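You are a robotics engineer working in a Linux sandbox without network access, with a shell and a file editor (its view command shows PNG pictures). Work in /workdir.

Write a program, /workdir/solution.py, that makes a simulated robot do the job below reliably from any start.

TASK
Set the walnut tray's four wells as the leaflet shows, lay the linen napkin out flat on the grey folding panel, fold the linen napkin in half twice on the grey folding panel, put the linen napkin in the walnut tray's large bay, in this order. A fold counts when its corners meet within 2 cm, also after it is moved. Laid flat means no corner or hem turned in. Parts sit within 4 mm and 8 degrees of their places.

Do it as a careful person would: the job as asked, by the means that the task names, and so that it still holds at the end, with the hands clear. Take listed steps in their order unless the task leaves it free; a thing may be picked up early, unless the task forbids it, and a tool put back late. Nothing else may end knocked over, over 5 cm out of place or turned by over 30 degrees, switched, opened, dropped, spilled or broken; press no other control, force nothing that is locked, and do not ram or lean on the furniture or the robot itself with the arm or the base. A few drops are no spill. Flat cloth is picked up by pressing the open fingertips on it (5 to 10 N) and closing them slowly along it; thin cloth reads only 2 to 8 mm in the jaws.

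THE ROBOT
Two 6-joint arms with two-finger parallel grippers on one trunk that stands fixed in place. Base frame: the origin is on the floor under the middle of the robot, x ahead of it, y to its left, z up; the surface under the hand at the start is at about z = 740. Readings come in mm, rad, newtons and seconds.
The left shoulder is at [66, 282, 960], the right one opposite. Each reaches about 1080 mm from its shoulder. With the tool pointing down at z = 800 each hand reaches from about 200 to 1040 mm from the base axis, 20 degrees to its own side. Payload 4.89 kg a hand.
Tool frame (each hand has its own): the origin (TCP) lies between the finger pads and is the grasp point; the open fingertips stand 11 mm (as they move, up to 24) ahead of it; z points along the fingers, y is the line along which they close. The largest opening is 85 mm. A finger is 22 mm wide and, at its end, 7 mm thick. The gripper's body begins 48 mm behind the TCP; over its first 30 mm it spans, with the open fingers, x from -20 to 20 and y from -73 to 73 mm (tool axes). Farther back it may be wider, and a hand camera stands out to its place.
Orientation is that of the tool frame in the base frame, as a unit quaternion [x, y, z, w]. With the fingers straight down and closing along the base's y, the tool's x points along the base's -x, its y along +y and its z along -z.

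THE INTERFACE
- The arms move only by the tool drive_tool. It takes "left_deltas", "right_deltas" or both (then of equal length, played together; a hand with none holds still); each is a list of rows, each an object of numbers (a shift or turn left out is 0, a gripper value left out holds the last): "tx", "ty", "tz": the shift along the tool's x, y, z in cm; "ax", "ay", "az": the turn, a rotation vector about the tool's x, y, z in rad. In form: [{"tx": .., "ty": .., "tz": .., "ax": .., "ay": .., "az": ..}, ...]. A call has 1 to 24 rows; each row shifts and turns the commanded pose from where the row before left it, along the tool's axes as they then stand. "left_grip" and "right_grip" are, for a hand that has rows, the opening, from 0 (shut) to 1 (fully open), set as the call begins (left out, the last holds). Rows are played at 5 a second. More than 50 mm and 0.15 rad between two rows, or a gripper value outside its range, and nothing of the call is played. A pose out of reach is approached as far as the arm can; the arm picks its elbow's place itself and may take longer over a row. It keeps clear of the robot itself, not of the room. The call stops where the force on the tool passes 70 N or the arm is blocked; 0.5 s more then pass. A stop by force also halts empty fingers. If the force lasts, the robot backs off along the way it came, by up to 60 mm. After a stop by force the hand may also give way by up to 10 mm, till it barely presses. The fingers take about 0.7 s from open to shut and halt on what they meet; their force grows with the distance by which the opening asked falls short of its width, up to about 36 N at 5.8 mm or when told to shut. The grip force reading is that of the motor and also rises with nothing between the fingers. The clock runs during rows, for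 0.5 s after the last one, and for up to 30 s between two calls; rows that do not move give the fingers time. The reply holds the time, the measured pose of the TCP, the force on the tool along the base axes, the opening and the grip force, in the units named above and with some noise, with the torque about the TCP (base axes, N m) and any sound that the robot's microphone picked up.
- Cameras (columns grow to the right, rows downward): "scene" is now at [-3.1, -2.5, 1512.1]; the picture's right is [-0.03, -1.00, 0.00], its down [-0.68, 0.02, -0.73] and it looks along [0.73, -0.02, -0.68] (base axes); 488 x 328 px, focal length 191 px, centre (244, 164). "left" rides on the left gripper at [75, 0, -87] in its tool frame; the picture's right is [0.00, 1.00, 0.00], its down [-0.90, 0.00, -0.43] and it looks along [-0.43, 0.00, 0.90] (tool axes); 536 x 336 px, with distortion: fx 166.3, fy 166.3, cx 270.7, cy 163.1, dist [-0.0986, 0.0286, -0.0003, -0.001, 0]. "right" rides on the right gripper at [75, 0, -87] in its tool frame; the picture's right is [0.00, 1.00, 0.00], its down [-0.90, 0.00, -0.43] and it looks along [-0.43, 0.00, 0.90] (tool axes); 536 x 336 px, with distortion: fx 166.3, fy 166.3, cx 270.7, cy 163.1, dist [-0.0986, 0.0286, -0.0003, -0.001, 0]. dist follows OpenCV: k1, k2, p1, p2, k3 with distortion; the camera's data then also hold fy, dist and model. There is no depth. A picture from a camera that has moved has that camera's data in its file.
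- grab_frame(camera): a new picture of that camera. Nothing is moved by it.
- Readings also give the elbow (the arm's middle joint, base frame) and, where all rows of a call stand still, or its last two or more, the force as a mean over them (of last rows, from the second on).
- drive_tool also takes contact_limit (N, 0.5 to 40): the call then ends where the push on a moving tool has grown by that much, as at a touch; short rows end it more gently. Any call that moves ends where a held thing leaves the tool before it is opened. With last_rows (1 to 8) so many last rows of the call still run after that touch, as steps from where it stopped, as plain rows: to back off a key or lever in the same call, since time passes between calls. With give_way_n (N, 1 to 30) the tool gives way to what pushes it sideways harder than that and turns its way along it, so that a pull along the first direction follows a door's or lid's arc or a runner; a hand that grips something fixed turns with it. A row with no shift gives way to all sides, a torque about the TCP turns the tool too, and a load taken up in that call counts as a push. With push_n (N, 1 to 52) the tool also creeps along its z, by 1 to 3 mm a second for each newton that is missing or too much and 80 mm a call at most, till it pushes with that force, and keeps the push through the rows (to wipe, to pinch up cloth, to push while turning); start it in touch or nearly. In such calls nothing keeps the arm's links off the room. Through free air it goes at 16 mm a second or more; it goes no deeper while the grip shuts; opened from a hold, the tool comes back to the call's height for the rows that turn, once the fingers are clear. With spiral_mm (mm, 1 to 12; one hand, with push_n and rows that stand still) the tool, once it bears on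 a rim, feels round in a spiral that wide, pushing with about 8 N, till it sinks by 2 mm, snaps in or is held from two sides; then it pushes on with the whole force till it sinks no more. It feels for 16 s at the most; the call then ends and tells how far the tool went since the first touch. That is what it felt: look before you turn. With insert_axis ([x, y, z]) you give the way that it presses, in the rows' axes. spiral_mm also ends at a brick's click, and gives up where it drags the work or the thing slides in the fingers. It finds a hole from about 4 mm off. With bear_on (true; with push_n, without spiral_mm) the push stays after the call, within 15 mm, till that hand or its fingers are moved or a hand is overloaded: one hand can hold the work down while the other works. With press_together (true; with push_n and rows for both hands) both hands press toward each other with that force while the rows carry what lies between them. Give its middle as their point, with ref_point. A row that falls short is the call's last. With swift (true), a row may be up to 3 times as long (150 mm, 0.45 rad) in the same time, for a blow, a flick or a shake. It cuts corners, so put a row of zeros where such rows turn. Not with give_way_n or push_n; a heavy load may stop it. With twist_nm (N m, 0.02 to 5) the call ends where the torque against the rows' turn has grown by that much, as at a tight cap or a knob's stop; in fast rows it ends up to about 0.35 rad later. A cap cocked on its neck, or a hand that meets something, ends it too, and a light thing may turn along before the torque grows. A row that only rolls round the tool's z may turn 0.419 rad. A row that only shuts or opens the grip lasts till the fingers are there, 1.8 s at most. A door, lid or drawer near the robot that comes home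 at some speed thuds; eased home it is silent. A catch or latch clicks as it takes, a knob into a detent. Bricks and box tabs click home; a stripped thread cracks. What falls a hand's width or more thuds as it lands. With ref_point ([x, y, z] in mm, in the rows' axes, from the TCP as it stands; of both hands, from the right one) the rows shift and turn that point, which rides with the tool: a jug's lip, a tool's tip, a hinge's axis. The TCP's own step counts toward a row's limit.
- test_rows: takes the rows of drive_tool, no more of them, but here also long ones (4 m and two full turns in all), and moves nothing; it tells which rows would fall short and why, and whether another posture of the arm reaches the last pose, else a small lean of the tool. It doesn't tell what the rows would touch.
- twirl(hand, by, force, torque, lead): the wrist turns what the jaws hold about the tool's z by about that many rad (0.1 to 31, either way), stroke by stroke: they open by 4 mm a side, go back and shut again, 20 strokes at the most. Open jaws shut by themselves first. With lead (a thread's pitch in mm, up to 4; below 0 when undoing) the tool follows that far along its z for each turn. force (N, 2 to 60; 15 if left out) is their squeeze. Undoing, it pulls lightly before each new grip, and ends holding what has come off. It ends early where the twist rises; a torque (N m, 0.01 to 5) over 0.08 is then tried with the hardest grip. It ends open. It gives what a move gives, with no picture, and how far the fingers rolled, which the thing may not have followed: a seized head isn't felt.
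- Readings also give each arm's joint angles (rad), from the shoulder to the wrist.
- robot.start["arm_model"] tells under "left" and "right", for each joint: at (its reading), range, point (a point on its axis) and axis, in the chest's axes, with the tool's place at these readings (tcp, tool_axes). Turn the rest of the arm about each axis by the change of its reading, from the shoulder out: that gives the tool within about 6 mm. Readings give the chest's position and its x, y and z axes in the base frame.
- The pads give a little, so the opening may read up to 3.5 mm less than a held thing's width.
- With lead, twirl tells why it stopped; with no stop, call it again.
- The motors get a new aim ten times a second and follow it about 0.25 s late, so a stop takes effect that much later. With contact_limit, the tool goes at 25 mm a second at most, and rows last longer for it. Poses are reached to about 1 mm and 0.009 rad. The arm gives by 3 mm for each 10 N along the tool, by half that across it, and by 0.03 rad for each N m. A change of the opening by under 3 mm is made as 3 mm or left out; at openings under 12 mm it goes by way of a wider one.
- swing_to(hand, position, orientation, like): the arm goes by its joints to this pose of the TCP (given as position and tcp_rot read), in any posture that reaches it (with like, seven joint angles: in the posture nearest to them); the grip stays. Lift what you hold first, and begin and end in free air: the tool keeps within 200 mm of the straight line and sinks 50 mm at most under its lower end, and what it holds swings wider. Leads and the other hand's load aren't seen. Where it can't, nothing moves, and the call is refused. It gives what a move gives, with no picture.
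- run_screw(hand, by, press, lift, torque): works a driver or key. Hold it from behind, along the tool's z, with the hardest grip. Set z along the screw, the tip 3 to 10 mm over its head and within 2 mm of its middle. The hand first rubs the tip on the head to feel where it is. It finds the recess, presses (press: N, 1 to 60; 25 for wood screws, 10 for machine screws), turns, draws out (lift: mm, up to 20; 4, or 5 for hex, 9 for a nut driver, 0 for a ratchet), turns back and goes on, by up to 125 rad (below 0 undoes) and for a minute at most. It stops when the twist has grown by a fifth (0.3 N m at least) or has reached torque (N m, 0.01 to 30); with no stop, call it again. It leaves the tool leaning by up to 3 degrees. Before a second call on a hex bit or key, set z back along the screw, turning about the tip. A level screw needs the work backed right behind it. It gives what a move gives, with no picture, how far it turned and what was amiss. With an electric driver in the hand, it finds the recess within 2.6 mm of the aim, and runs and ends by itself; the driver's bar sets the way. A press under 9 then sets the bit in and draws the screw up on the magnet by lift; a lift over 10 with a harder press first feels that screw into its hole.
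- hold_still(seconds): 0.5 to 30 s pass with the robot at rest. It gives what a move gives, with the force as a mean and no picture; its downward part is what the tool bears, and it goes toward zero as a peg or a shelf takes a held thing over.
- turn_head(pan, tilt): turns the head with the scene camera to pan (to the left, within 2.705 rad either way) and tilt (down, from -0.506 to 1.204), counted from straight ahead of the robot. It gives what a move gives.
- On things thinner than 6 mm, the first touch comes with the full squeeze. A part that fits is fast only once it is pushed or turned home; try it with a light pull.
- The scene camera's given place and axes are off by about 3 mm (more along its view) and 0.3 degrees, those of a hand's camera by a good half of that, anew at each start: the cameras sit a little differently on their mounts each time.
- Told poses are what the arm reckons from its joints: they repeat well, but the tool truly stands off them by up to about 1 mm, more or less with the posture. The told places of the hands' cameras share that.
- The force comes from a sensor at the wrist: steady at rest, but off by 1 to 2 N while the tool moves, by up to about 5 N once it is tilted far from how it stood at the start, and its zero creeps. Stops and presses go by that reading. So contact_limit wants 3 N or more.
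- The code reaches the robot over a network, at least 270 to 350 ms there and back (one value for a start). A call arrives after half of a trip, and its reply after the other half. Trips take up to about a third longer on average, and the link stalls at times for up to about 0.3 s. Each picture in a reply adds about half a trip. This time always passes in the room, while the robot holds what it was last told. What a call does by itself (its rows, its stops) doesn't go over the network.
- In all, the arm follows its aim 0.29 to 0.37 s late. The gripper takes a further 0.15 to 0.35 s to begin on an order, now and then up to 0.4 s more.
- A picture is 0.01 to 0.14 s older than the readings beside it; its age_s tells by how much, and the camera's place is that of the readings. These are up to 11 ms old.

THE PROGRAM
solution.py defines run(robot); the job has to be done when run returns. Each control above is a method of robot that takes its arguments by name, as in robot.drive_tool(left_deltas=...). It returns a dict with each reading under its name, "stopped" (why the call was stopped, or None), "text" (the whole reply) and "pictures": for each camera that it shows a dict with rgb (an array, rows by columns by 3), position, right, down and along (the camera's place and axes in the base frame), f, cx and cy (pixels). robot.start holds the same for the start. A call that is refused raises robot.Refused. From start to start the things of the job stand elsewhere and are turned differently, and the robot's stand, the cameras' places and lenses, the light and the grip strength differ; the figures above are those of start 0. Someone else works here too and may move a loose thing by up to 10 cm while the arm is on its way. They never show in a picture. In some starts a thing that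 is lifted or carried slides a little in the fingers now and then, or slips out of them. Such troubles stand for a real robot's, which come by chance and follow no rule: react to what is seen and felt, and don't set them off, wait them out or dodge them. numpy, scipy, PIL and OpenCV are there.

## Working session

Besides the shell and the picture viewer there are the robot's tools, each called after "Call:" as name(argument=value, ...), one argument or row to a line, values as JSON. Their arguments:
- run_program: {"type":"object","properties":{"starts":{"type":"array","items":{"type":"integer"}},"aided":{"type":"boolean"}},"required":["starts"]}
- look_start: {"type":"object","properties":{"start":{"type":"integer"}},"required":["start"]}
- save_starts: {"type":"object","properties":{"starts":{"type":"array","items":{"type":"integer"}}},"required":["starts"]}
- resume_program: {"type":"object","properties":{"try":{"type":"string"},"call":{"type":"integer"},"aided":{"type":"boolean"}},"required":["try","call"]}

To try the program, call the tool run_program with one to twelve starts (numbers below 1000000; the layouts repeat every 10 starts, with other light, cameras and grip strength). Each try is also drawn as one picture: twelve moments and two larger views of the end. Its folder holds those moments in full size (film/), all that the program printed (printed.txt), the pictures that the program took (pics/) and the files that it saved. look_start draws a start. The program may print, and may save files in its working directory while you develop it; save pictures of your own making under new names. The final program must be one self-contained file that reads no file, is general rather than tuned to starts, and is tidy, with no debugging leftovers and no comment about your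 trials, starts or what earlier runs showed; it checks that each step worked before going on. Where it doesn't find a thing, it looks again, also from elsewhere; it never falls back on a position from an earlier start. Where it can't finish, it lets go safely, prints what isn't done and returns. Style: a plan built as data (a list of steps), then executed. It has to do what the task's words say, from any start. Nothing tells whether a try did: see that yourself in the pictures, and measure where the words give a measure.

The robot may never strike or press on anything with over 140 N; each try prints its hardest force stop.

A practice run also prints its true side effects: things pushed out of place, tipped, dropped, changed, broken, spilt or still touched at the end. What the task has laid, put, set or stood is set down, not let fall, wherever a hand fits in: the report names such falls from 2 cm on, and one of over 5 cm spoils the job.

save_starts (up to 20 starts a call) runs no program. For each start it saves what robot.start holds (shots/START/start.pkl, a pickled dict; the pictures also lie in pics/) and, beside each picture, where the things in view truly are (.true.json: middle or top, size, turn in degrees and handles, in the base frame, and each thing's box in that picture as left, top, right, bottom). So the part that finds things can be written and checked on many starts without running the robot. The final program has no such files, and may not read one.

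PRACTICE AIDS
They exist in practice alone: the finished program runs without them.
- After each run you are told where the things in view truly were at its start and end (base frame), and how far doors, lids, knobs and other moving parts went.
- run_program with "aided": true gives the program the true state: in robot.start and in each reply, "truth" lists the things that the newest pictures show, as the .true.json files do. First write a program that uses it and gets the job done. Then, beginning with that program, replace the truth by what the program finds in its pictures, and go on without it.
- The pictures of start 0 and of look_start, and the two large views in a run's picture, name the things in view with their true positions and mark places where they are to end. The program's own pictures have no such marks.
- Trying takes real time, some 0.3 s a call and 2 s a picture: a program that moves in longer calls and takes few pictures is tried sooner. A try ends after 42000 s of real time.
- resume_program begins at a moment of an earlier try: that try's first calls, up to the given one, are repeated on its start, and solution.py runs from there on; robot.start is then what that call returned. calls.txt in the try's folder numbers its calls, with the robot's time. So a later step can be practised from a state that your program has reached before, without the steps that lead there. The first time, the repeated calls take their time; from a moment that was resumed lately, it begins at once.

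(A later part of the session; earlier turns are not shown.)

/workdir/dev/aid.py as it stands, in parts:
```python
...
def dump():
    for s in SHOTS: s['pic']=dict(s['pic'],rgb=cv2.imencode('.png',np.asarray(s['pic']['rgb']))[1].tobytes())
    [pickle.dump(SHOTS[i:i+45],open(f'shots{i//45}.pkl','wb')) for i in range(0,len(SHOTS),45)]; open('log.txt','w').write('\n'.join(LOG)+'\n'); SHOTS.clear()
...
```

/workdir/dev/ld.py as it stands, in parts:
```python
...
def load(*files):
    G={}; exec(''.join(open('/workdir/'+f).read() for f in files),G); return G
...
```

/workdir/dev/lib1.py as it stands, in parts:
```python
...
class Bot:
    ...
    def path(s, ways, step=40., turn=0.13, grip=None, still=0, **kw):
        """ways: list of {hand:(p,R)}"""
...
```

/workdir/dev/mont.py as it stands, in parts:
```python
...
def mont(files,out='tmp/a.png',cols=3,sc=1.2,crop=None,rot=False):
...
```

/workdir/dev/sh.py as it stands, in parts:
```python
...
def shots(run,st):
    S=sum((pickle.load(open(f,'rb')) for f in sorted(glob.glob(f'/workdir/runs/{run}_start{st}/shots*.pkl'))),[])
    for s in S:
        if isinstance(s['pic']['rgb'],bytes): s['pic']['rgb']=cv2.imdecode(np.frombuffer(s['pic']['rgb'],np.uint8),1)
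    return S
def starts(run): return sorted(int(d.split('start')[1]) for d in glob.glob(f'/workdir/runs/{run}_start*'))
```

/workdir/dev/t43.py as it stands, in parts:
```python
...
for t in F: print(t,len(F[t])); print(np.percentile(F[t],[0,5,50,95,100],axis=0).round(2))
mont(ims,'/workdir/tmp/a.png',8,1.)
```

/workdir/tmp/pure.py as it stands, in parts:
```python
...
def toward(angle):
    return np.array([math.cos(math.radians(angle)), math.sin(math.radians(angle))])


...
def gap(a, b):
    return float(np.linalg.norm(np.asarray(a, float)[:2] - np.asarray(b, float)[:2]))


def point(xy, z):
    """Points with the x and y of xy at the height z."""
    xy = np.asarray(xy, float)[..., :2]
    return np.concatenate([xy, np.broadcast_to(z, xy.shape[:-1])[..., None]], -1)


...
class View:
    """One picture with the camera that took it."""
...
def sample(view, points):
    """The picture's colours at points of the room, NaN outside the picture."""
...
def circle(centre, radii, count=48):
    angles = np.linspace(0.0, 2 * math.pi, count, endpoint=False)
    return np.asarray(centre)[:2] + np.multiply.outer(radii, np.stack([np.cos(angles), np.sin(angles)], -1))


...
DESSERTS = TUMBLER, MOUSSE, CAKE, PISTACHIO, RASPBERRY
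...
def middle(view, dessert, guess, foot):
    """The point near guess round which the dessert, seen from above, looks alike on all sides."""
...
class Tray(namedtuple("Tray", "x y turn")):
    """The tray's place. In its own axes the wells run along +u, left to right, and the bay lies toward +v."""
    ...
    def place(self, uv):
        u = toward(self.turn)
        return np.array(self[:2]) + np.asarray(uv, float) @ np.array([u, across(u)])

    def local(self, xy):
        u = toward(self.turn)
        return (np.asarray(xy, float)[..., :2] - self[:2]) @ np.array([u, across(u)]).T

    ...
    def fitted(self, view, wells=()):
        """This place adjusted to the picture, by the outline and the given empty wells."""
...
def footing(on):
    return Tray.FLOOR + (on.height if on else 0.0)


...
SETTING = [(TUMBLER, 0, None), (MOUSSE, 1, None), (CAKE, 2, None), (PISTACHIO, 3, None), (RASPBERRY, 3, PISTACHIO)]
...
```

Call:
run_program(
  starts=[660,661,662,663,664,665,666,667,668,669,672,673],
  aided=true,
)

```text
start 660: the program ran to its end; ended at 696 s after 356 calls; force stops 0; side effects: none; picture: runs/039_start660/film.png
truly, at the start (base frame, mm): walnut tray middle [814.0, -429.0, 748.0], turned 92.0 degrees; espresso tumbler middle [742.0, 311.0, 773.0], turned -92.0 degrees; mousse glass middle [641.0, 291.0, 771.0], turned -137.0 degrees; fluted cake middle [738.0, 148.0, 765.0], turned -48.0 degrees; pistachio macaron middle [805.0, 165.0, 756.0], turned -179.0 degrees; raspberry macaron middle [764.0, 431.0, 751.0], turned -95.0 degrees; linen napkin middle [1008.0, 349.0, 749.0], its own corners [[986.0, 214.0, 741.0], [872.0, 244.0, 742.0], [1000.0, 499.0, 777.0], [1082.0, 463.0, 741.0]], 45% lying open; grey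 folding panel top [830.0, -100.0, 740.0], turned 0.0 degrees; walnut tray's large bay top [776.0, -431.0, 747.0], turned 92.0 degrees; slate platter middle [730.0, 215.0, 742.0], turned -90.0 degrees
truly, at the end (base frame, mm): walnut tray middle [814.0, -429.0, 748.0], turned 92.0 degrees; espresso tumbler middle [934.0, -518.0, 775.0], turned -91.0 degrees; mousse glass middle [933.0, -454.0, 773.0], turned -138.0 degrees; fluted cake middle [932.0, -393.0, 767.0], turned -49.0 degrees; pistachio macaron middle [930.0, -331.0, 758.0], turned -178.0 degrees; raspberry macaron middle [928.0, -331.0, 781.0], turned -96.0 degrees; linen napkin middle [762.0, -434.0, 750.0], its own corners [[689.0, -515.0, 751.0], [691.0, -506.0, 755.0], [690.0, -505.0, 755.0], [692.0, -514.0, 748.0]], 26% lying open; grey folding panel top [830.0, -100.0, 740.0], turned 0.0 degrees; walnut tray's large bay top [776.0, -431.0, 747.0], turned 92.0 degrees; slate platter middle [730.0, 215.0, 742.0], turned -90.0 degrees
All steps are done.

start 661: the program ran to its end; ended at 692 s after 348 calls; force stops 0; side effects: none; picture: runs/039_start661/film.png
truly, at the start (base frame, mm): walnut tray middle [846.0, -443.0, 748.0], turned -48.0 degrees; espresso tumbler middle [787.0, 299.0, 768.0], turned -165.0 degrees; mousse glass middle [602.0, 34.0, 769.0], turned 90.0 degrees; fluted cake middle [635.0, 100.0, 765.0], turned -130.0 degrees; pistachio macaron middle [720.0, 43.0, 756.0], turned -65.0 degrees; raspberry macaron middle [702.0, 174.0, 756.0], turned -157.0 degrees; linen napkin middle [991.0, 209.0, 748.0], its own corners [[961.0, 67.0, 741.0], [845.0, 124.0, 742.0], [969.0, 378.0, 741.0], [1105.0, 307.0, 741.0]], 48% lying open; grey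 folding panel top [830.0, -200.0, 740.0], turned 0.0 degrees; walnut tray's large bay top [874.0, -417.0, 747.0], turned -48.0 degrees; slate platter middle [718.0, 116.0, 742.0], turned -94.0 degrees
truly, at the end (base frame, mm): walnut tray middle [845.0, -445.0, 748.0], turned -47.0 degrees; espresso tumbler middle [695.0, -455.0, 775.0], turned -156.0 degrees; mousse glass middle [738.0, -503.0, 773.0], turned 97.0 degrees; fluted cake middle [779.0, -548.0, 767.0], turned -128.0 degrees; pistachio macaron middle [821.0, -593.0, 758.0], turned -64.0 degrees; raspberry macaron middle [821.0, -592.0, 781.0], turned -157.0 degrees; linen napkin middle [878.0, -419.0, 750.0], its own corners [[872.0, -527.0, 757.0], [873.0, -520.0, 755.0], [873.0, -519.0, 756.0], [876.0, -526.0, 749.0]], 26% lying open; grey folding panel top [830.0, -200.0, 740.0], turned 0.0 degrees; walnut tray's large bay top [873.0, -419.0, 747.0], turned -47.0 degrees; slate platter middle [726.0, 124.0, 742.0], turned -98.0 degrees
All steps are done.

start 662: the program ran to its end; ended at 701 s after 356 calls; force stops 0; side effects: none; picture: runs/039_start662/film.png
truly, at the start (base frame, mm): walnut tray middle [864.0, -445.0, 748.0], turned 147.0 degrees; espresso tumbler middle [759.0, 170.0, 773.0], turned -72.0 degrees; mousse glass middle [687.0, 55.0, 771.0], turned -111.0 degrees; fluted cake middle [657.0, 146.0, 765.0], turned 28.0 degrees; pistachio macaron middle [782.0, 32.0, 756.0], turned -172.0 degrees; raspberry macaron middle [762.0, 287.0, 751.0], turned -29.0 degrees; linen napkin middle [960.0, 204.0, 749.0], its own corners [[986.0, 64.0, 741.0], [855.0, 73.0, 743.0], [875.0, 351.0, 741.0], [1062.0, 333.0, 741.0]], 47% lying open; grey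 folding panel top [830.0, -200.0, 740.0], turned 0.0 degrees; walnut tray's large bay top [844.0, -476.0, 747.0], turned 147.0 degrees; slate platter middle [717.0, 128.0, 742.0], turned -89.0 degrees
truly, at the end (base frame, mm): walnut tray middle [863.0, -447.0, 748.0], turned 146.0 degrees; espresso tumbler middle [1007.0, -401.0, 775.0], turned -72.0 degrees; mousse glass middle [954.0, -364.0, 773.0], turned -112.0 degrees; fluted cake middle [903.0, -331.0, 767.0], turned 24.0 degrees; pistachio macaron middle [852.0, -296.0, 758.0], turned -172.0 degrees; raspberry macaron middle [851.0, -297.0, 781.0], turned -29.0 degrees; linen napkin middle [838.0, -494.0, 750.0], its own corners [[859.0, -598.0, 761.0], [855.0, -594.0, 758.0], [854.0, -592.0, 758.0], [862.0, -588.0, 747.0]], 26% lying open; grey folding panel top [830.0, -200.0, 740.0], turned 0.0 degrees; walnut tray's large bay top [842.0, -478.0, 747.0], turned 146.0 degrees; slate platter middle [725.0, 137.0, 742.0], turned -94.0 degrees
All steps are done.

start 663: the program ran to its end; ended at 291 s after 154 calls; force stops 0; side effects: none; picture: runs/039_start663/film.png
truly, at the start (base frame, mm): walnut tray middle [772.0, -373.0, 748.0], turned -165.0 degrees; espresso tumbler middle [630.0, 159.0, 773.0], turned -65.0 degrees; mousse glass middle [868.0, 385.0, 766.0], turned -80.0 degrees; fluted cake middle [795.0, 299.0, 765.0], turned -19.0 degrees; pistachio macaron middle [800.0, 197.0, 756.0], turned 2.0 degrees; raspberry macaron middle [770.0, 423.0, 751.0], turned -126.0 degrees; linen napkin middle [999.0, 253.0, 750.0], its own corners [[973.0, 112.0, 741.0], [855.0, 163.0, 742.0], [1002.0, 404.0, 778.0], [1095.0, 357.0, 741.0]], 44% lying open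; grey folding panel top [830.0, -100.0, 740.0], turned 0.0 degrees; walnut tray's large bay top [782.0, -410.0, 747.0], turned -165.0 degrees; slate platter middle [715.0, 230.0, 742.0], turned -90.0 degrees
truly, at the end (base frame, mm): walnut tray middle [772.0, -411.0, 748.0], turned -165.0 degrees; espresso tumbler middle [831.0, -272.0, 775.0], turned -64.0 degrees; mousse glass middle [769.0, -289.0, 773.0], turned -79.0 degrees; fluted cake middle [709.0, -274.0, 771.0], turned 9.0 degrees; pistachio macaron middle [800.0, 197.0, 756.0], turned 2.0 degrees; raspberry macaron middle [770.0, 423.0, 751.0], turned -126.0 degrees; linen napkin middle [999.0, 253.0, 750.0], its own corners [[973.0, 112.0, 741.0], [855.0, 163.0, 742.0], [1002.0, 404.0, 778.0], [1095.0, 357.0, 741.0]], 44% lying open; grey folding panel top [830.0, -100.0, 740.0], turned 0.0 degrees; walnut tray's large bay top [781.0, -447.0, 747.0], turned -165.0 degrees; slate platter middle [715.0, 230.0, 742.0], turned -90.0 degrees
Stopped: the fluted cake is nowhere seen standing. Not done: set the fluted cake in well 3; set the pistachio macaron in well 4; set the raspberry macaron in well 4; look over the wells; see that the panel is still clear; lay the napkin out flat on the panel; fold the napkin in half; fold the napkin in half again; put the napkin in the large bay; put the tray back; look over the wells once more

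start 664: the program ran to its end; ended at 751 s after 366 calls; force stops 0; side effects: none; picture: runs/039_start664/film.png
truly, at the start (base frame, mm): walnut tray middle [831.0, -428.0, 748.0], turned 103.0 degrees; espresso tumbler middle [789.0, 310.0, 773.0], turned 23.0 degrees; mousse glass middle [645.0, 137.0, 771.0], turned 39.0 degrees; fluted cake middle [797.0, 220.0, 765.0], turned 148.0 degrees; pistachio macaron middle [643.0, 223.0, 756.0], turned 111.0 degrees; raspberry macaron middle [724.0, 409.0, 751.0], turned 125.0 degrees; linen napkin middle [983.0, 324.0, 749.0], its own corners [[999.0, 182.0, 741.0], [868.0, 201.0, 742.0], [905.0, 474.0, 741.0], [1053.0, 450.0, 741.0]], 48% lying open; grey folding panel top [830.0, -100.0, 740.0], turned 0.0 degrees; walnut tray's large bay top [794.0, -437.0, 747.0], turned 103.0 degrees; slate platter middle [716.0, 220.0, 742.0], turned -95.0 degrees
truly, at the end (base frame, mm): walnut tray middle [831.0, -428.0, 748.0], turned 103.0 degrees; espresso tumbler middle [966.0, -493.0, 775.0], turned 23.0 degrees; mousse glass middle [952.0, -431.0, 773.0], turned 39.0 degrees; fluted cake middle [939.0, -371.0, 767.0], turned 145.0 degrees; pistachio macaron middle [926.0, -311.0, 758.0], turned 112.0 degrees; raspberry macaron middle [925.0, -312.0, 781.0], turned 124.0 degrees; linen napkin middle [782.0, -439.0, 750.0], its own corners [[726.0, -527.0, 754.0], [723.0, -528.0, 756.0], [726.0, -527.0, 756.0], [724.0, -528.0, 749.0]], 26% lying open; grey folding panel top [830.0, -100.0, 740.0], turned 0.0 degrees; walnut tray's large bay top [794.0, -437.0, 747.0], turned 103.0 degrees; slate platter middle [730.0, 230.0, 742.0], turned -101.0 degrees
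All steps are done.

start 665: the program ran to its end; ended at 648 s after 313 calls; force stops 0; side effects: none; picture: runs/039_start665/film.png
truly, at the start (base frame, mm): walnut tray middle [811.0, -616.0, 748.0], turned 164.0 degrees; espresso tumbler middle [720.0, 334.0, 768.0], turned 173.0 degrees; mousse glass middle [609.0, -87.0, 766.0], turned 150.0 degrees; fluted cake middle [707.0, 234.0, 764.0], turned -36.0 degrees; pistachio macaron middle [858.0, 271.0, 751.0], turned -173.0 degrees; raspberry macaron middle [648.0, 72.0, 756.0], turned 34.0 degrees; linen napkin middle [978.0, 216.0, 748.0], its own corners [[1019.0, 77.0, 741.0], [892.0, 69.0, 742.0], [875.0, 354.0, 741.0], [1034.0, 354.0, 741.0]], 49% lying open; grey folding panel top [830.0, -200.0, 740.0], turned 0.0 degrees; walnut tray's large bay top [800.0, -653.0, 747.0], turned 164.0 degrees; slate platter middle [717.0, 121.0, 742.0], turned -89.0 degrees
truly, at the end (base frame, mm): walnut tray middle [811.0, -616.0, 748.0], turned 164.0 degrees; espresso tumbler middle [931.0, -528.0, 775.0], turned 175.0 degrees; mousse glass middle [869.0, -510.0, 773.0], turned 150.0 degrees; fluted cake middle [811.0, -494.0, 767.0], turned -33.0 degrees; pistachio macaron middle [753.0, -477.0, 758.0], turned -174.0 degrees; raspberry macaron middle [752.0, -479.0, 781.0], turned 34.0 degrees; linen napkin middle [793.0, -664.0, 750.0], its own corners [[698.0, -716.0, 755.0], [702.0, -715.0, 755.0], [704.0, -714.0, 755.0], [701.0, -715.0, 749.0]], 26% lying open; grey folding panel top [830.0, -200.0, 740.0], turned 0.0 degrees; walnut tray's large bay top [800.0, -653.0, 747.0], turned 164.0 degrees; slate platter middle [727.0, 130.0, 742.0], turned -95.0 degrees
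All steps are done.

start 666: the program ran to its end; ended at 673 s after 338 calls; force stops 0; side effects: none; picture: runs/039_start666/film.png
truly, at the start (base frame, mm): walnut tray middle [848.0, -434.0, 748.0], turned -95.0 degrees; espresso tumbler middle [689.0, 170.0, 773.0], turned -63.0 degrees; mousse glass middle [649.0, 73.0, 771.0], turned -56.0 degrees; fluted cake middle [645.0, 261.0, 760.0], turned 33.0 degrees; pistachio macaron middle [768.0, 23.0, 756.0], turned 18.0 degrees; raspberry macaron middle [715.0, 279.0, 751.0], turned 82.0 degrees; linen napkin middle [1011.0, 180.0, 751.0], its own corners [[1025.0, 38.0, 741.0], [896.0, 54.0, 742.0], [937.0, 335.0, 741.0], [1088.0, 306.0, 742.0]], 47% lying open; grey folding panel top [830.0, -200.0, 740.0], turned 0.0 degrees; walnut tray's large bay top [886.0, -438.0, 747.0], turned -95.0 degrees; slate platter middle [723.0, 110.0, 742.0], turned -89.0 degrees
truly, at the end (base frame, mm): walnut tray middle [848.0, -433.0, 748.0], turned -95.0 degrees; espresso tumbler middle [738.0, -330.0, 775.0], turned -63.0 degrees; mousse glass middle [732.0, -396.0, 773.0], turned -56.0 degrees; fluted cake middle [728.0, -454.0, 767.0], turned 33.0 degrees; pistachio macaron middle [723.0, -516.0, 758.0], turned 18.0 degrees; raspberry macaron middle [723.0, -516.0, 781.0], turned 80.0 degrees; linen napkin middle [891.0, -439.0, 750.0], its own corners [[807.0, -507.0, 751.0], [810.0, -506.0, 755.0], [813.0, -505.0, 756.0], [810.0, -508.0, 748.0]], 26% lying open; grey folding panel top [830.0, -200.0, 740.0], turned 0.0 degrees; walnut tray's large bay top [886.0, -436.0, 747.0], turned -95.0 degrees; slate platter middle [737.0, 109.0, 742.0], turned -89.0 degrees
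All steps are done.

start 667: the program ran to its end; ended at 736 s after 380 calls; force stops 0; side effects: none; picture: runs/039_start667/film.png
truly, at the start (base frame, mm): walnut tray middle [810.0, -435.0, 748.0], turned -41.0 degrees; espresso tumbler middle [857.0, 275.0, 768.0], turned -41.0 degrees; mousse glass middle [633.0, 32.0, 769.0], turned 148.0 degrees; fluted cake middle [757.0, 32.0, 765.0], turned 88.0 degrees; pistachio macaron middle [604.0, 108.0, 754.0], turned -10.0 degrees; raspberry macaron middle [753.0, 128.0, 756.0], turned 7.0 degrees; linen napkin middle [999.0, 136.0, 748.0], its own corners [[973.0, 1.0, 741.0], [862.0, 36.0, 742.0], [950.0, 297.0, 741.0], [1085.0, 242.0, 741.0]], 48% lying open; grey folding panel top [830.0, -200.0, 740.0], turned 0.0 degrees; walnut tray's large bay top [835.0, -406.0, 747.0], turned -41.0 degrees; slate platter middle [716.0, 140.0, 742.0], turned -94.0 degrees
truly, at the end (base frame, mm): walnut tray middle [812.0, -437.0, 748.0], turned -40.0 degrees; espresso tumbler middle [665.0, -467.0, 775.0], turned -41.0 degrees; mousse glass middle [713.0, -508.0, 773.0], turned 150.0 degrees; fluted cake middle [761.0, -549.0, 767.0], turned 91.0 degrees; pistachio macaron middle [807.0, -587.0, 758.0], turned -7.0 degrees; raspberry macaron middle [806.0, -586.0, 781.0], turned 8.0 degrees; linen napkin middle [842.0, -404.0, 750.0], its own corners [[853.0, -515.0, 749.0], [846.0, -505.0, 755.0], [849.0, -503.0, 756.0], [852.0, -513.0, 748.0]], 27% lying open; grey folding panel top [830.0, -200.0, 740.0], turned 0.0 degrees; walnut tray's large bay top [837.0, -408.0, 747.0], turned -40.0 degrees; slate platter middle [716.0, 140.0, 742.0], turned -94.0 degrees
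All steps are done.

start 668: the program ran to its end; ended at 887 s after 469 calls; force stops 0; side effects: none; picture: runs/039_start668/film.png
truly, at the start (base frame, mm): walnut tray middle [816.0, -458.0, 748.0], turned 109.0 degrees; espresso tumbler middle [789.0, 337.0, 773.0], turned -90.0 degrees; mousse glass middle [599.0, 54.0, 766.0], turned 38.0 degrees; fluted cake middle [695.0, 462.0, 760.0], turned 17.0 degrees; pistachio macaron middle [692.0, 348.0, 756.0], turned -86.0 degrees; raspberry macaron middle [627.0, 279.0, 755.0], turned 132.0 degrees; linen napkin middle [982.0, 348.0, 749.0], its own corners [[939.0, 210.0, 741.0], [831.0, 276.0, 741.0], [968.0, 517.0, 741.0], [1094.0, 436.0, 741.0]], 48% lying open; grey folding panel top [830.0, -50.0, 740.0], turned 0.0 degrees; walnut tray's large bay top [780.0, -470.0, 747.0], turned 109.0 degrees; slate platter middle [730.0, 272.0, 742.0], turned -90.0 degrees
truly, at the end (base frame, mm): walnut tray middle [816.0, -458.0, 748.0], turned 109.0 degrees; espresso tumbler middle [958.0, -509.0, 775.0], turned -85.0 degrees; mousse glass middle [938.0, -448.0, 773.0], turned 39.0 degrees; fluted cake middle [918.0, -389.0, 767.0], turned 13.0 degrees; pistachio macaron middle [898.0, -331.0, 758.0], turned -85.0 degrees; raspberry macaron middle [897.0, -332.0, 781.0], turned 132.0 degrees; linen napkin middle [771.0, -476.0, 750.0], its own corners [[722.0, -574.0, 751.0], [724.0, -568.0, 754.0], [726.0, -566.0, 755.0], [725.0, -574.0, 749.0]], 26% lying open; grey folding panel top [830.0, -50.0, 740.0], turned 0.0 degrees; walnut tray's large bay top [780.0, -470.0, 747.0], turned 109.0 degrees; slate platter middle [740.0, 262.0, 742.0], turned -84.0 degrees
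All steps are done.

start 669: the program ran to its end; ended at 714 s after 351 calls; force stops 0; side effects: none; picture: runs/039_start669/film.png
truly, at the start (base frame, mm): walnut tray middle [842.0, -484.0, 748.0], turned 113.0 degrees; espresso tumbler middle [660.0, 376.0, 772.0], turned 55.0 degrees; mousse glass middle [790.0, 420.0, 766.0], turned -88.0 degrees; fluted cake middle [619.0, 277.0, 764.0], turned -73.0 degrees; pistachio macaron middle [748.0, 249.0, 756.0], turned -48.0 degrees; raspberry macaron middle [638.0, 191.0, 756.0], turned 59.0 degrees; linen napkin middle [1016.0, 359.0, 750.0], its own corners [[1024.0, 215.0, 741.0], [899.0, 247.0, 741.0], [954.0, 509.0, 768.0], [1092.0, 484.0, 741.0]], 43% lying open; grey folding panel top [830.0, -50.0, 740.0], turned 0.0 degrees; walnut tray's large bay top [807.0, -499.0, 747.0], turned 113.0 degrees; slate platter middle [728.0, 264.0, 742.0], turned -92.0 degrees
truly, at the end (base frame, mm): walnut tray middle [842.0, -484.0, 748.0], turned 113.0 degrees; espresso tumbler middle [986.0, -525.0, 775.0], turned 51.0 degrees; mousse glass middle [960.0, -465.0, 773.0], turned -90.0 degrees; fluted cake middle [937.0, -407.0, 767.0], turned -75.0 degrees; pistachio macaron middle [913.0, -350.0, 758.0], turned -49.0 degrees; raspberry macaron middle [914.0, -352.0, 781.0], turned 58.0 degrees; linen napkin middle [795.0, -509.0, 750.0], its own corners [[756.0, -610.0, 754.0], [760.0, -605.0, 754.0], [758.0, -602.0, 754.0], [760.0, -610.0, 749.0]], 27% lying open; grey folding panel top [830.0, -50.0, 740.0], turned 0.0 degrees; walnut tray's large bay top [807.0, -499.0, 747.0], turned 113.0 degrees; slate platter middle [739.0, 273.0, 742.0], turned -97.0 degrees
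All steps are done.

start 672: the program ran to its end; ended at 667 s after 334 calls; force stops 0; side effects: none; picture: runs/039_start672/film.png
truly, at the start (base frame, mm): walnut tray middle [864.0, -445.0, 748.0], turned 147.0 degrees; espresso tumbler middle [759.0, 170.0, 773.0], turned -72.0 degrees; mousse glass middle [687.0, 55.0, 771.0], turned -111.0 degrees; fluted cake middle [657.0, 146.0, 765.0], turned 28.0 degrees; pistachio macaron middle [782.0, 32.0, 756.0], turned -172.0 degrees; raspberry macaron middle [762.0, 287.0, 751.0], turned -29.0 degrees; linen napkin middle [960.0, 204.0, 749.0], its own corners [[986.0, 64.0, 741.0], [855.0, 73.0, 743.0], [875.0, 351.0, 741.0], [1062.0, 333.0, 741.0]], 47% lying open; grey folding panel top [830.0, -200.0, 740.0], turned 0.0 degrees; walnut tray's large bay top [844.0, -476.0, 747.0], turned 147.0 degrees; slate platter middle [717.0, 128.0, 742.0], turned -89.0 degrees
truly, at the end (base frame, mm): walnut tray middle [867.0, -446.0, 748.0], turned 146.0 degrees; espresso tumbler middle [1011.0, -401.0, 775.0], turned -72.0 degrees; mousse glass middle [957.0, -365.0, 773.0], turned -112.0 degrees; fluted cake middle [905.0, -329.0, 767.0], turned 27.0 degrees; pistachio macaron middle [856.0, -296.0, 758.0], turned -173.0 degrees; raspberry macaron middle [856.0, -297.0, 781.0], turned -30.0 degrees; linen napkin middle [842.0, -490.0, 750.0], its own corners [[865.0, -594.0, 761.0], [859.0, -589.0, 758.0], [859.0, -588.0, 759.0], [864.0, -585.0, 747.0]], 26% lying open; grey folding panel top [830.0, -200.0, 740.0], turned 0.0 degrees; walnut tray's large bay top [846.0, -477.0, 747.0], turned 146.0 degrees; slate platter middle [732.0, 128.0, 742.0], turned -90.0 degrees
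All steps are done.

start 673: the program ran to its end; ended at 771 s after 397 calls; force stops 0; side effects: none; picture: runs/039_start673/film.png
truly, at the start (base frame, mm): walnut tray middle [772.0, -373.0, 748.0], turned -165.0 degrees; espresso tumbler middle [630.0, 159.0, 773.0], turned -65.0 degrees; mousse glass middle [868.0, 385.0, 766.0], turned -80.0 degrees; fluted cake middle [795.0, 299.0, 765.0], turned -19.0 degrees; pistachio macaron middle [800.0, 197.0, 756.0], turned 2.0 degrees; raspberry macaron middle [770.0, 423.0, 751.0], turned -126.0 degrees; linen napkin middle [999.0, 253.0, 750.0], its own corners [[973.0, 112.0, 741.0], [855.0, 163.0, 742.0], [1002.0, 404.0, 778.0], [1095.0, 357.0, 741.0]], 44% lying open; grey folding panel top [830.0, -100.0, 740.0], turned 0.0 degrees; walnut tray's large bay top [782.0, -410.0, 747.0], turned -165.0 degrees; slate platter middle [715.0, 230.0, 742.0], turned -90.0 degrees
truly, at the end (base frame, mm): walnut tray middle [774.0, -375.0, 748.0], turned -165.0 degrees; espresso tumbler middle [836.0, -238.0, 775.0], turned -64.0 degrees; mousse glass middle [773.0, -254.0, 773.0], turned -81.0 degrees; fluted cake middle [714.0, -269.0, 767.0], turned -20.0 degrees; pistachio macaron middle [655.0, -285.0, 758.0], turned 3.0 degrees; raspberry macaron middle [654.0, -285.0, 781.0], turned -126.0 degrees; linen napkin middle [780.0, -428.0, 750.0], its own corners [[725.0, -524.0, 753.0], [731.0, -516.0, 754.0], [730.0, -515.0, 754.0], [731.0, -524.0, 750.0]], 26% lying open; grey folding panel top [830.0, -100.0, 740.0], turned 0.0 degrees; walnut tray's large bay top [784.0, -412.0, 747.0], turned -165.0 degrees; slate platter middle [715.0, 230.0, 742.0], turned -90.0 degrees
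All steps are done.
```

```bash
cd /workdir; sed -n '/== set the fluted/,$p' runs/039_start663/log.txt | cut -c1-170; python3 - <<'E'
import sys; sys.path[:0]=['/workdir/tmp','/workdir/dev']
import numpy as np; from sh import *; from mont import mont
S=shots('039',663); ims=[]
for i,s in enumerate(S):
    if i>17:
        t=s['truth']['fluted cake']; print(i,s['tag'],round(s['t']),t['centre'],t.get('tilt'),s['pose'][0].round())
E
```

```text
152 == set the fluted cake in well 3
155    pic#18 left sight
155 sight left flut -> ((795.4 300.2) 745.0 False)
157    pic#19 left pick_up
170 pick_up left flut -> (left flut 32.0 0.0 0.0) (38.8 1.1 84.8 0.1)
179 carry True 38.8 0.9
187 set_down -> 0.6
196    pic#20 right sight
196 sight right flut -> ((738.9 -46.0) 740.0 False)
199    pic#21 right pick_up
208 pick_up right flut -> (right flut 32.3 14.9 0) (85.2 0.1 39.2 1.2)
211 carry True 39.2 1.2
211    pic#22 right to_well
214 carry True 39.2 1.5
222 set_down -> 0.8
225    pic#23 right offset_from_well
225 offset_from_well flut -> 3.6
228    pic#24 right sight
228 sight right flut -> ((711.0 -305.2) 749.0 True)
230    pic#25 right pick_up
238 pick_up right flut -> (right flut 32.4 14.9 0.0) (85.2 0.2 39.6 1.2)
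242 carry True 39.2 0.0
250 set_down -> -0.2
252    pic#26 right sight
260    pic#27 left overviews
263    pic#28 right overviews
266    pic#29 left overviews
270    pic#30 right overviews
278    pic#31 left overviews
281    pic#32 right overviews
284    pic#33 left overviews
288    pic#34 right overviews
18 sight 155 [795.0, 299.0, 765.0] 0 [861. 294. 848.]
19 pick_up 157 [795.0, 299.0, 765.0] 0 [795. 300. 819.]
20 sight 196 [739.0, -46.0, 760.0] 0 [813. -29. 847.]
21 pick_up 199 [739.0, -46.0, 760.0] 0 [739. -45. 814.]
22 to_well 211 [688.0, -237.0, 796.0] 0 [ 688. -237.  808.]
23 offset_from_well 225 [709.0, -305.0, 770.0] 8 [ 780. -286.  848.]
24 sight 228 [709.0, -305.0, 770.0] 8 [ 784. -285.  848.]
25 pick_up 230 [709.0, -305.0, 770.0] 8 [ 711. -305.  822.]
26 sight 252 [709.0, -274.0, 771.0] 93 [812. -27. 848.]
27 overviews 260 [709.0, -274.0, 771.0] 93 [ 780.  200. 1047.]
28 overviews 263 [709.0, -274.0, 771.0] 93 [ 825. -439. 1047.]
29 overviews 266 [709.0, -274.0, 771.0] 93 [ 775.  400. 1048.]
30 overviews 270 [709.0, -274.0, 771.0] 93 [ 775. -152. 1046.]
31 overviews 278 [709.0, -274.0, 771.0] 93 [ 7.750e+02 -1.000e+00  1.048e+03]
32 overviews 281 [709.0, -274.0, 771.0] 93 [ 774. -650. 1047.]
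33 overviews 284 [709.0, -274.0, 771.0] 93 [ 880.  307. 1048.]
34 overviews 288 [709.0, -274.0, 771.0] 93 [ 880. -354. 1048.]
```

```bash
cd /workdir && grep -h "pick_up .* flut -> (" runs/0{36,37,39}*/log.txt | sed -E 's/.*pick_up (l|r)[a-z]* flut -> \(.*\) \(([0-9.]+) ([0-9.]+) ([0-9.]+) ([0-9.]+)\)/\1 \2 \3 \4 \5/' | awk '{if($1=="l") printf "%s/%s ",$2,$3; else printf "%s/%s ",$4,$5} END{print ""}'; for r in 015 016 017 018 020 021; do for d in runs/${r}_*; do grep -h -i "flut\|cake" $d/printed.txt $d/log.txt 2>/dev/null | grep -v "pic#\|==\|sight\|offset" | head -8 | cut -c1-260 | sed "s|^|$(basename $d) |"; done; done | head -70; python3 - <<'E'
import json,glob
print([ (t['name'],t.get('size')) for t in json.load(open(glob.glob('/workdir/shots/0/pics/*scene*.true.json')[0]))['things']])
E
```

```text
39.6/1.1 39.3/1.2 37.5/1.2 39.6/1.4 39.3/1.1 39.3/1.1 39.3/1.5 38.0/1.3 38.5/1.4 37.5/1.4 39.5/1.2 39.5/1.5 39.5/1.2 39.2/1.1 38.2/1.2 39.4/1.7 37.6/1.9 38.0/1.7 38.0/1.5 37.6/2.2 39.3/1.1 38.7/1.3 38.9/1.1 38.9/1.1 39.7/1.1 38.9/1.1 38.2/1.1 39.2/1.2 38.4/1.1 38.7/1.6 39.6/1.2 40.0/1.2 37.6/1.4 38.9/1.1 39.2/1.4 38.8/1.1 39.2/1.1 39.3/1.3 39.3/1.5 37.6/2.4 37.6/2.1 39.6/1.1 37.9/1.8 37.6/2.5 39.2/1.2 39.5/1.1 39.5/1.5 38.8/1.1 39.2/1.2 39.6/1.2 37.6/1.2 39.6/1.1 39.2/1.1 39.2/1.4 38.1/1.2 39.7/1.3 38.7/1.6 39.2/1.4 38.9/1.1 39.6/1.1 37.5/2.4 37.6/0.6 39.1/1.1 39.1/1.3 
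015_start30 flut r op 38.9 0.6 38.9  | dz [0.1, 0.2, -2.2] 0.0 | END -88 0 [1.0, -1.0] 747.0 0
015_start31 flut r op 23.6 22.3 19.6  | dz [0.5, 0.8, 0.9] 1.1 | END -48 0 [1.0, 1.0] 747.0 0
015_start33 flut l op 22.7 31.2 20.2  | dz [-0.1, 0.0, 4.1] 0.3 | flut r op 0.0 26.3 0.0  | dz [0.7, -0.7, -7.3] 0.4 | END 15 0 [3.0, 240.0] 740.0 0
015_start37 flut l op 30.0 15.9 28.5  | dz [0.0, -0.1, -0.7] 0.4 | flut r op 26.9 20.7 24.6  | dz [0.8, -0.1, 10.8] 1.0 | END -41 0 [-0.0, 0.0] 747.0 0
015_start39 flut l op 28.5 20.0 25.3  | dz [0.2, 0.2, 4.8] -0.2 | flut r op 24.3 18.5 24.3  | dz [-0.2, -0.2, 0.6] 1.8 | END -67 0 [-0.0, 0.0] 747.0 0
016_start41 170 well_approach flut -> (-69.5 0)
016_start41 185 pick_up right flut -> (right flut 32.3 -69.5 0.0) (85.2 0.2 38.0 4.6)
016_start41 197 well_approach flut -> (-69.5 0)
016_start41 207 pick_up right flut -> (right flut 32.3 -69.5 0) (85.2 0.0 38.4 3.4)
016_start41 228 well_approach flut -> (-69.6 0)
016_start41 238 pick_up right flut -> (right flut 31.8 -69.6 0.0) (85.2 0.2 42.0 1.8)
016_start41 247 well_approach flut -> (-69.6 0)
016_start41 260 pick_up right flut -> None (85.2 0.1 60.1 0.0)
017_start30 flut 43>43.2/0.0,43.2/0.1 35>36.7/2.2,36.7/2.7 lift 36.7/2.0 14.0
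017_start33 flut 43>43.2/0.0,43.2/0.0 33>34.6/7.3!,33.8/1.8 lift 33.8/1.8 16.0
017_start42 flut 43>43.2/0.0,43.2/0.1 34>34.6/0.0,34.6/0.0 lift 34.6/0.0 0.0
017_start44 flut 43>43.2/0.1,43.2/0.1 31.5>34.0/6.9,34.0/6.9 lift 34.0/7.0 14.0
017_start46 flut 43>43.2/0.0,43.2/0.1 30>32.4/10.1,32.4/10.1 lift 32.4/10.3 14.0
021_start60 348 flut 39.50:40.4/0.6,1.0 39.20:39.6/0.3,0.7 38.90:39.2/1.5,0.6 38.60:39.2/0.3,0.8! 38.30:38.8/1.4,1.3 38.00:38.0/1.8,1.9 37.70:38.4/1.5,1.4 37.40:38.0/1.2,1.1 37.10:37.6/1.0,2.1 36.80:37.6/1.9,1.6 36.50:37.2/2.1,2.2 36.20:37.2/2.5,2.6 35.90:37.2/2.2,2.8 35.
021_start62 365 flut 39.50:39.5/1.7,0.8 39.20:39.9/1.1,1.3 38.90:39.1/0.9,1.3 38.60:38.8/1.9,1.6 38.30:38.4/1.4,1.8! 38.00:37.6/2.4,2.5 37.70:38.0/1.7,1.7 37.40:37.6/0.4,0.9! 37.10:38.0/0.1,0.6! 36.80:37.2/1.3,0.8 36.50:36.9/1.3,1.4 36.20:36.1/2.9,3.1 35.90:36.5/1.9,1.9 3
021_start63 321 flut 39.50:40.3/0.3,0.3 39.20:39.7/0.4,0.8 38.90:38.1/2.0,1.8 38.60:39.0/1.1,0.8 38.30:37.8/2.2,2.5 38.00:37.8/2.5,2.2 37.70:38.1/1.0,1.8 37.40:37.1/3.3,3.4 37.10:37.8/2.1,2.3 36.80:38.1/1.0,1.0! 36.50:35.8/2.6,3.5 36.20:35.8/2.2,2.7 35.90:36.5/1.7,2.3 35.
021_start64 377 flut 39.50:40.0/0.2,0.3 39.20:39.6/0.6,0.7 38.90:39.6/0.8,0.6 38.60:38.8/0.6,0.8 38.30:37.2/2.2,2.3 38.00:38.1/0.1,0.7! 37.70:38.4/0.7,0.8 37.40:37.6/1.4,0.2 37.10:36.0/1.6,2.0 36.80:37.2/1.1,0.6 36.50:35.5/1.3,1.5 36.20:36.7/0.1,0.4! 35.90:36.0/1.2,0.4 35
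021_start66 382 flut 39.50:40.0/0.1,0.1 39.20:39.2/0.5,0.7 38.90:39.6/0.5,1.1 38.60:38.9/0.9,1.0 38.30:39.2/0.0,0.7! 38.00:38.5/1.1,1.2 37.70:38.1/1.5,0.3! 37.40:37.7/1.5,1.4! 37.10:38.1/0.1,1.8! 36.80:37.4/1.8,1.6 36.50:37.4/14.7,1.8 36.20:36.6/1.8,1.6 35.90:36.3/2.4,2.3
[('walnut tray', [256.0, 308.0, 17.0]), ('espresso tumbler', [56.0, 55.0, 56.0]), ('mousse glass', [46.0, 46.0, 52.0]), ('fluted cake', [42.0, 42.0, 41.0]), ('pistachio macaron', [44.0, 44.0, 23.0]), ('raspberry macaron', [44.0, 44.0, 23.0]), ('linen napkin', None), ('grey folding panel', [420.0, 420.0]), ("walnut tray's large bay", [236.0, 212.0]), ('slate platter', [200.0, 190.0, 5.0])]
```

```bash
cd /workdir && cat > dev/t46.py <<'E'
"""where things ended in their wells (tray axes), first looks after each set-down"""
import sys; sys.path[:0]=['/workdir/tmp','/workdir/dev']
from pure import *; from sh import *
R={d.name:[] for d in DESSERTS}
for run in sys.argv[1:]:
  for st in starts(run):
    S=shots(run,st)
    for a,s in zip(S,S[1:]):
        if a['tag']=='to_well' and s['tag']=='offset_from_well':
            d,w,on=min(SETTING,key=lambda x:np.linalg.norm(np.array(a['truth'][x[0].name]['centre'])-a['pose'][0]))
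            t=s['truth']['walnut tray']; T=Tray(*t['centre'][:2],t['yaw']); x=s['truth'][d.name]; h=a['truth'][d.name]
            v=View(s['pic'],s['pose'][1]@s['err']); F=T.fitted(v,range(w+1,4)); aim=a['pose'][0][:2]; l=T.local(aim)-Tray.WELLS[w]; l[1]-=70*np.sign(l[1])
            top=middle(v,d,np.array(x['centre'][:2]),footing(on))
            R[d.name].append([st,*(T.local(x['centre'])-Tray.WELLS[w]),x['tilt'],x['centre'][2],*l,*(T.local(h['centre'])-T.local(aim)),h['tilt'],*(F.local(top)-Tray.WELLS[w]),np.degrees(np.arccos(min(1,-a['pose'][1][2,2]))),np.sign(-a['pose'][1][:2,0]@toward(T.turn))])
pickle.dump(R,open('/workdir/tmp/t46.pkl','wb'))
np.set_printoptions(suppress=True,linewidth=200,precision=1)
print('st | end u v tilt z | aim u v | in hand u v tilt | seen top u v | lean dir')
print(np.array(R['fluted cake']))
for k,v in R.items(): v=np.array(v); print(k[:4],len(v),'mean',v.mean(0)[1:12],'sd',v.std(0)[1:12],'tilted',(v[:,3]>2).sum())
E
python3 dev/t46.py 036 037 039
```

```text
st | end u v tilt z | aim u v | in hand u v tilt | seen top u v | lean dir
[[640.   -0.6  -0.7   0.  767.    0.4  -1.1   0.4   0.4   0.   -0.2   0.    0.3  -1. ]
 [641.   -0.1  -0.5   0.  767.    0.9  -1.3   0.6   0.1   0.    1.    0.3   0.1   1. ]
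 [642.    0.4  -0.8   0.  767.   -1.2  -1.7   0.7  -0.1   0.   -0.6   0.7   0.1  -1. ]
 [643.    0.2   0.    0.  767.    0.2  -0.3  -0.2  -0.    0.   -0.1   0.3   0.3  -1. ]
 [645.    0.2  -0.    7.  770.    0.7   2.4   1.3  -0.6   0.   -3.8  -0.5   0.3  -1. ]
 [645.    0.2  -0.    7.  770.    0.8   0.7   1.5   0.1   0.   -4.1   0.1   0.2  -1. ]
 [645.    2.1   0.5   0.  767.    0.8   0.3   0.8  -0.7   0.   -0.6  -0.5   0.2  -1. ]
 [646.   -0.1  -0.1   0.  767.   -2.3  -0.4   1.3  -0.1   0.    0.8   0.4   0.4  -1. ]
 [647.   -1.4  -1.2   0.  767.   -0.1   0.1  -1.1  -0.1   0.   -0.7  -0.3   0.4   1. ]
 [648.    0.8  -0.8   0.  767.    0.2   1.5   1.   -0.5   0.    0.7  -0.6   0.3  -1. ]
 [649.   -0.1  -0.6   0.  767.   -0.   -0.1   0.5  -0.1   0.    0.3  -0.5   0.   -1. ]
 [650.   -0.6  -0.7   0.  767.   -0.1  -1.2   0.9   0.5   0.   -0.5  -0.6   0.3  -1. ]
 [651.   -1.6  -0.9   0.  767.   -1.9   0.9   0.4  -0.2   1.   -0.7  -0.3   0.5   1. ]
 [652.    0.4  -0.8   0.  767.   -0.2   1.8   2.3  -0.1   1.    0.9  -1.    0.3  -1. ]
 [654.   -0.3  -0.8   0.  767.    1.8  -1.   -0.2   0.6   1.   -0.4  -1.3   0.2  -1. ]
 [655.    2.1   0.5   8.  770.    2.8   0.6   0.7  -0.4   0.   -1.5  -1.    0.3  -1. ]
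 [655.    1.8   1.5   0.  767.    3.1   0.8   1.1   0.6   0.    0.6   0.7   0.3  -1. ]
 [656.   -0.4  -0.5   0.  767.   -1.3   0.7   0.3  -0.2   0.    0.8  -0.5   0.4  -1. ]
 [657.   -1.4  -1.2   7.  770.    0.3  -3.9  -0.5  -1.1   9.    1.8  -1.1   0.5   1. ]
 [657.   -1.8   0.2   0.  767.   -1.1   1.3  -0.6  -0.1   0.   -1.    0.1   0.2   1. ]
 [658.   -1.1  -0.1   0.  767.    1.5  -2.5   0.6  -0.    1.   -1.   -0.7   0.4  -1. ]
 [659.    1.3  -0.    0.  767.    0.8   0.1   1.    0.2   1.    1.5  -0.1   0.2  -1. ]
 [660.   -0.6  -1.7   0.  767.   -0.5   0.4  -0.6   0.    0.   -0.6  -1.2   0.1  -1. ]
 [661.   -0.8  -1.2   0.  767.   -0.1  -0.   -0.2  -0.4   0.   -0.8  -0.8   0.1   1. ]
 [662.   -1.2  -0.5   7.  770.   -2.   -1.    1.6  -0.5   1.   -2.3  -0.3   0.4  -1. ]
 [662.   -2.   -1.    0.  767.   -2.7   1.2   0.7  -0.1   0.   -1.1  -0.4   0.2  -1. ]
 [663.    0.9  -1.2   8.  770.    3.6  -2.5   0.1   0.2   0.   -2.9   1.7   0.3  -1. ]
 [664.   -1.3  -0.6   0.  767.    0.5  -0.2  -0.1  -0.9   0.   -0.   -0.5   0.1  -1. ]
 [665.    1.1   0.2   0.  767.    0.8  -0.7   0.8   0.3   0.    0.   -0.2   0.4  -1. ]
 [666.   -0.1  -0.1   0.  767.    1.    1.3  -0.1   0.4   1.   -1.   -0.4   0.4  -1. ]
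 [667.    1.8   0.3   0.  767.    1.1   0.2   0.6  -1.2   5.    1.4   0.2   0.1   1. ]
 [668.   -0.5  -1.4   0.  767.   -0.6  -1.    1.1   0.1   2.    0.6  -0.3   0.1  -1. ]
 [669.    1.3  -0.    0.  767.   -0.    1.9   0.4   0.2   0.    0.8  -0.2   0.1  -1. ]
 [672.    0.2  -0.8   0.  767.   -3.1   0.2   1.6  -0.    0.    1.6  -0.1   0.3  -1. ]
 [673.   -0.8   0.3   0.  767.   -0.9  -0.1  -0.1   0.    0.   -0.1  -0.9   0.2  -1. ]]
espr 31 mean [ -0.5   0.2   0.  775.    0.1   0.1  -0.2  -0.2   0.5  -0.6   0.3] sd [1.  0.7 0.  0.  1.  1.4 0.7 0.6 0.5 0.7 0.6] tilted 0
mous 31 mean [  0.1  -0.3   0.  773.    0.5   0.1  -0.1  -0.    0.5  -0.   -0.2] sd [1.1 0.6 0.  0.  1.3 1.4 0.9 0.4 0.5 0.9 0.6] tilted 0
flut 35 mean [ -0.1  -0.4   1.3 767.5   0.1  -0.1   0.5  -0.1   0.7  -0.3  -0.3] sd [1.1 0.6 2.8 1.1 1.5 1.3 0.7 0.4 1.7 1.4 0.6] tilted 6
pist 31 mean [ -0.1  -0.5   0.  758.    0.   -0.3   0.   -0.1   0.8   1.   -0.6] sd [1.  0.9 0.  0.  1.5 1.4 0.8 0.4 1.8 0.9 0.8] tilted 0
rasp 31 mean [ -0.5  -0.    0.  781.   -0.4  -0.5  -0.1  -0.    0.2   0.3  -0. ] sd [1.1 0.9 0.  0.  1.3 1.7 0.9 0.4 0.4 0.7 0.6] tilted 0
```

```bash
cd /workdir && cat > dev/t47.py <<'E'
import sys; sys.path[:0]=['/workdir/tmp','/workdir/dev']
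from pure import *; from sh import *; from mont import mont
np.set_printoptions(suppress=True,linewidth=200,precision=2)
R=pickle.load(open('/workdir/tmp/t46.pkl','rb'))
for k,v in R.items():
    v=np.array(v); ok=v[:,3]<3
    for d in(1,-1): m=ok&(v[:,-1]==d); print(k[:4],d,m.sum(),'in hand u',v[m,7].mean().round(2),'seen',v[m,10:12].mean(0),v[m,10:12].std(0))
E={d.name:[] for d in DESSERTS}; ims=[]
for run in sys.argv[1:]:
  for st in starts(run):
    S=shots(run,st)
    for a,s in zip(S,S[1:]):
        if a['tag']=='sight' and s['tag']=='pick_up' and a['cam']=='right':
            d=min(DESSERTS,key=lambda d:gap(a['truth'][d.name]['centre'],s['pose'][0])); t=a['truth'][d.name]
            if t['tilt']>1 or gap(t['centre'],s['pose'][0])>5: continue
            ax=a['pose'][1]; E[d.name].append([st,*((s['pose'][0][:2]-t['centre'][:2])@(ax[:2,:2]*(-1,1))),*((View(a['pic'],ax@a['err']).origin[:2]-t['centre'][:2])@(ax[:2,:2]*(-1,1)))])
        if a['tag']=='to_well' and s['tag']=='offset_from_well' and gap(a['truth']['fluted cake']['centre'],a['pose'][0])<5:
            t=s['truth']['fluted cake']
            if t['tilt']>2 or st in(640,641,652,659,667,672):
                v=View(s['pic'],s['pose'][1]@s['err']); tr=s['truth']['walnut tray']; T=Tray(*tr['centre'][:2],tr['yaw']).fitted(v,[3])
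                g=np.stack(np.meshgrid(np.arange(-36,36,.25),np.arange(36,-36,-.25)),-1)
                im=np.ascontiguousarray((np.nan_to_num(sample(v,point(T.place(g+Tray.WELLS[2]),751.)))*1.6).clip(0,255).astype(np.uint8)[...,::-1]); cv2.putText(im,f"{st} tilt {t['tilt']}",(2,16),0,.6,(0,255,0),1); cv2.circle(im,(144,144),2,(0,255,0),-1); ims.append(im)
for k,v in E.items(): v=np.array(v); print(k[:4],len(v),'aim-truth ahead,left',v.mean(0)[1:3],v.std(0)[1:3],'cam',v.mean(0)[3:],v.std(0)[3:])
mont(ims,'/workdir/tmp/a.png',4,1.2)
E
python3 dev/t47.py 036 037 039
```

```text
espr 1 6 in hand u -0.66 seen [-0.42  0.42] [0.17 0.34]
espr -1 25 in hand u -0.04 seen [-0.65  0.23] [0.78 0.67]
mous 1 6 in hand u -0.96 seen [-0.12  0.31] [0.54 0.34]
mous -1 25 in hand u 0.09 seen [ 0.02 -0.28] [0.97 0.6 ]
flut 1 6 in hand u -0.03 seen [-0.15 -0.14] [0.96 0.35]
flut -1 23 in hand u 0.62 seen [ 0.11 -0.35] [0.76 0.52]
pist 1 7 in hand u -0.29 seen [0.75 0.18] [1.01 0.87]
pist -1 24 in hand u 0.13 seen [ 1.01 -0.77] [0.89 0.67]
rasp 1 6 in hand u -0.73 seen [-0.18  0.08] [0.69 0.6 ]
rasp -1 25 in hand u 0.08 seen [ 0.38 -0.07] [0.67 0.65]
espr 31 aim-truth ahead,left [0.16 0.32] [0.8  0.68] cam [-0.19  1.28] [2.16 2.23]
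mous 32 aim-truth ahead,left [-0.05 -0.  ] [0.73 0.79] cam [-0.1   1.08] [2.4  2.47]
flut 35 aim-truth ahead,left [0.56 0.02] [0.93 0.6 ] cam [ 0.81 -0.16] [3.36 1.95]
pist 33 aim-truth ahead,left [0.05 0.1 ] [0.88 0.84] cam [-0.52  1.65] [3.28 1.93]
rasp 33 aim-truth ahead,left [-0.23  0.13] [0.91 0.78] cam [ 0.15 -0.06] [1.89 1.83]
```

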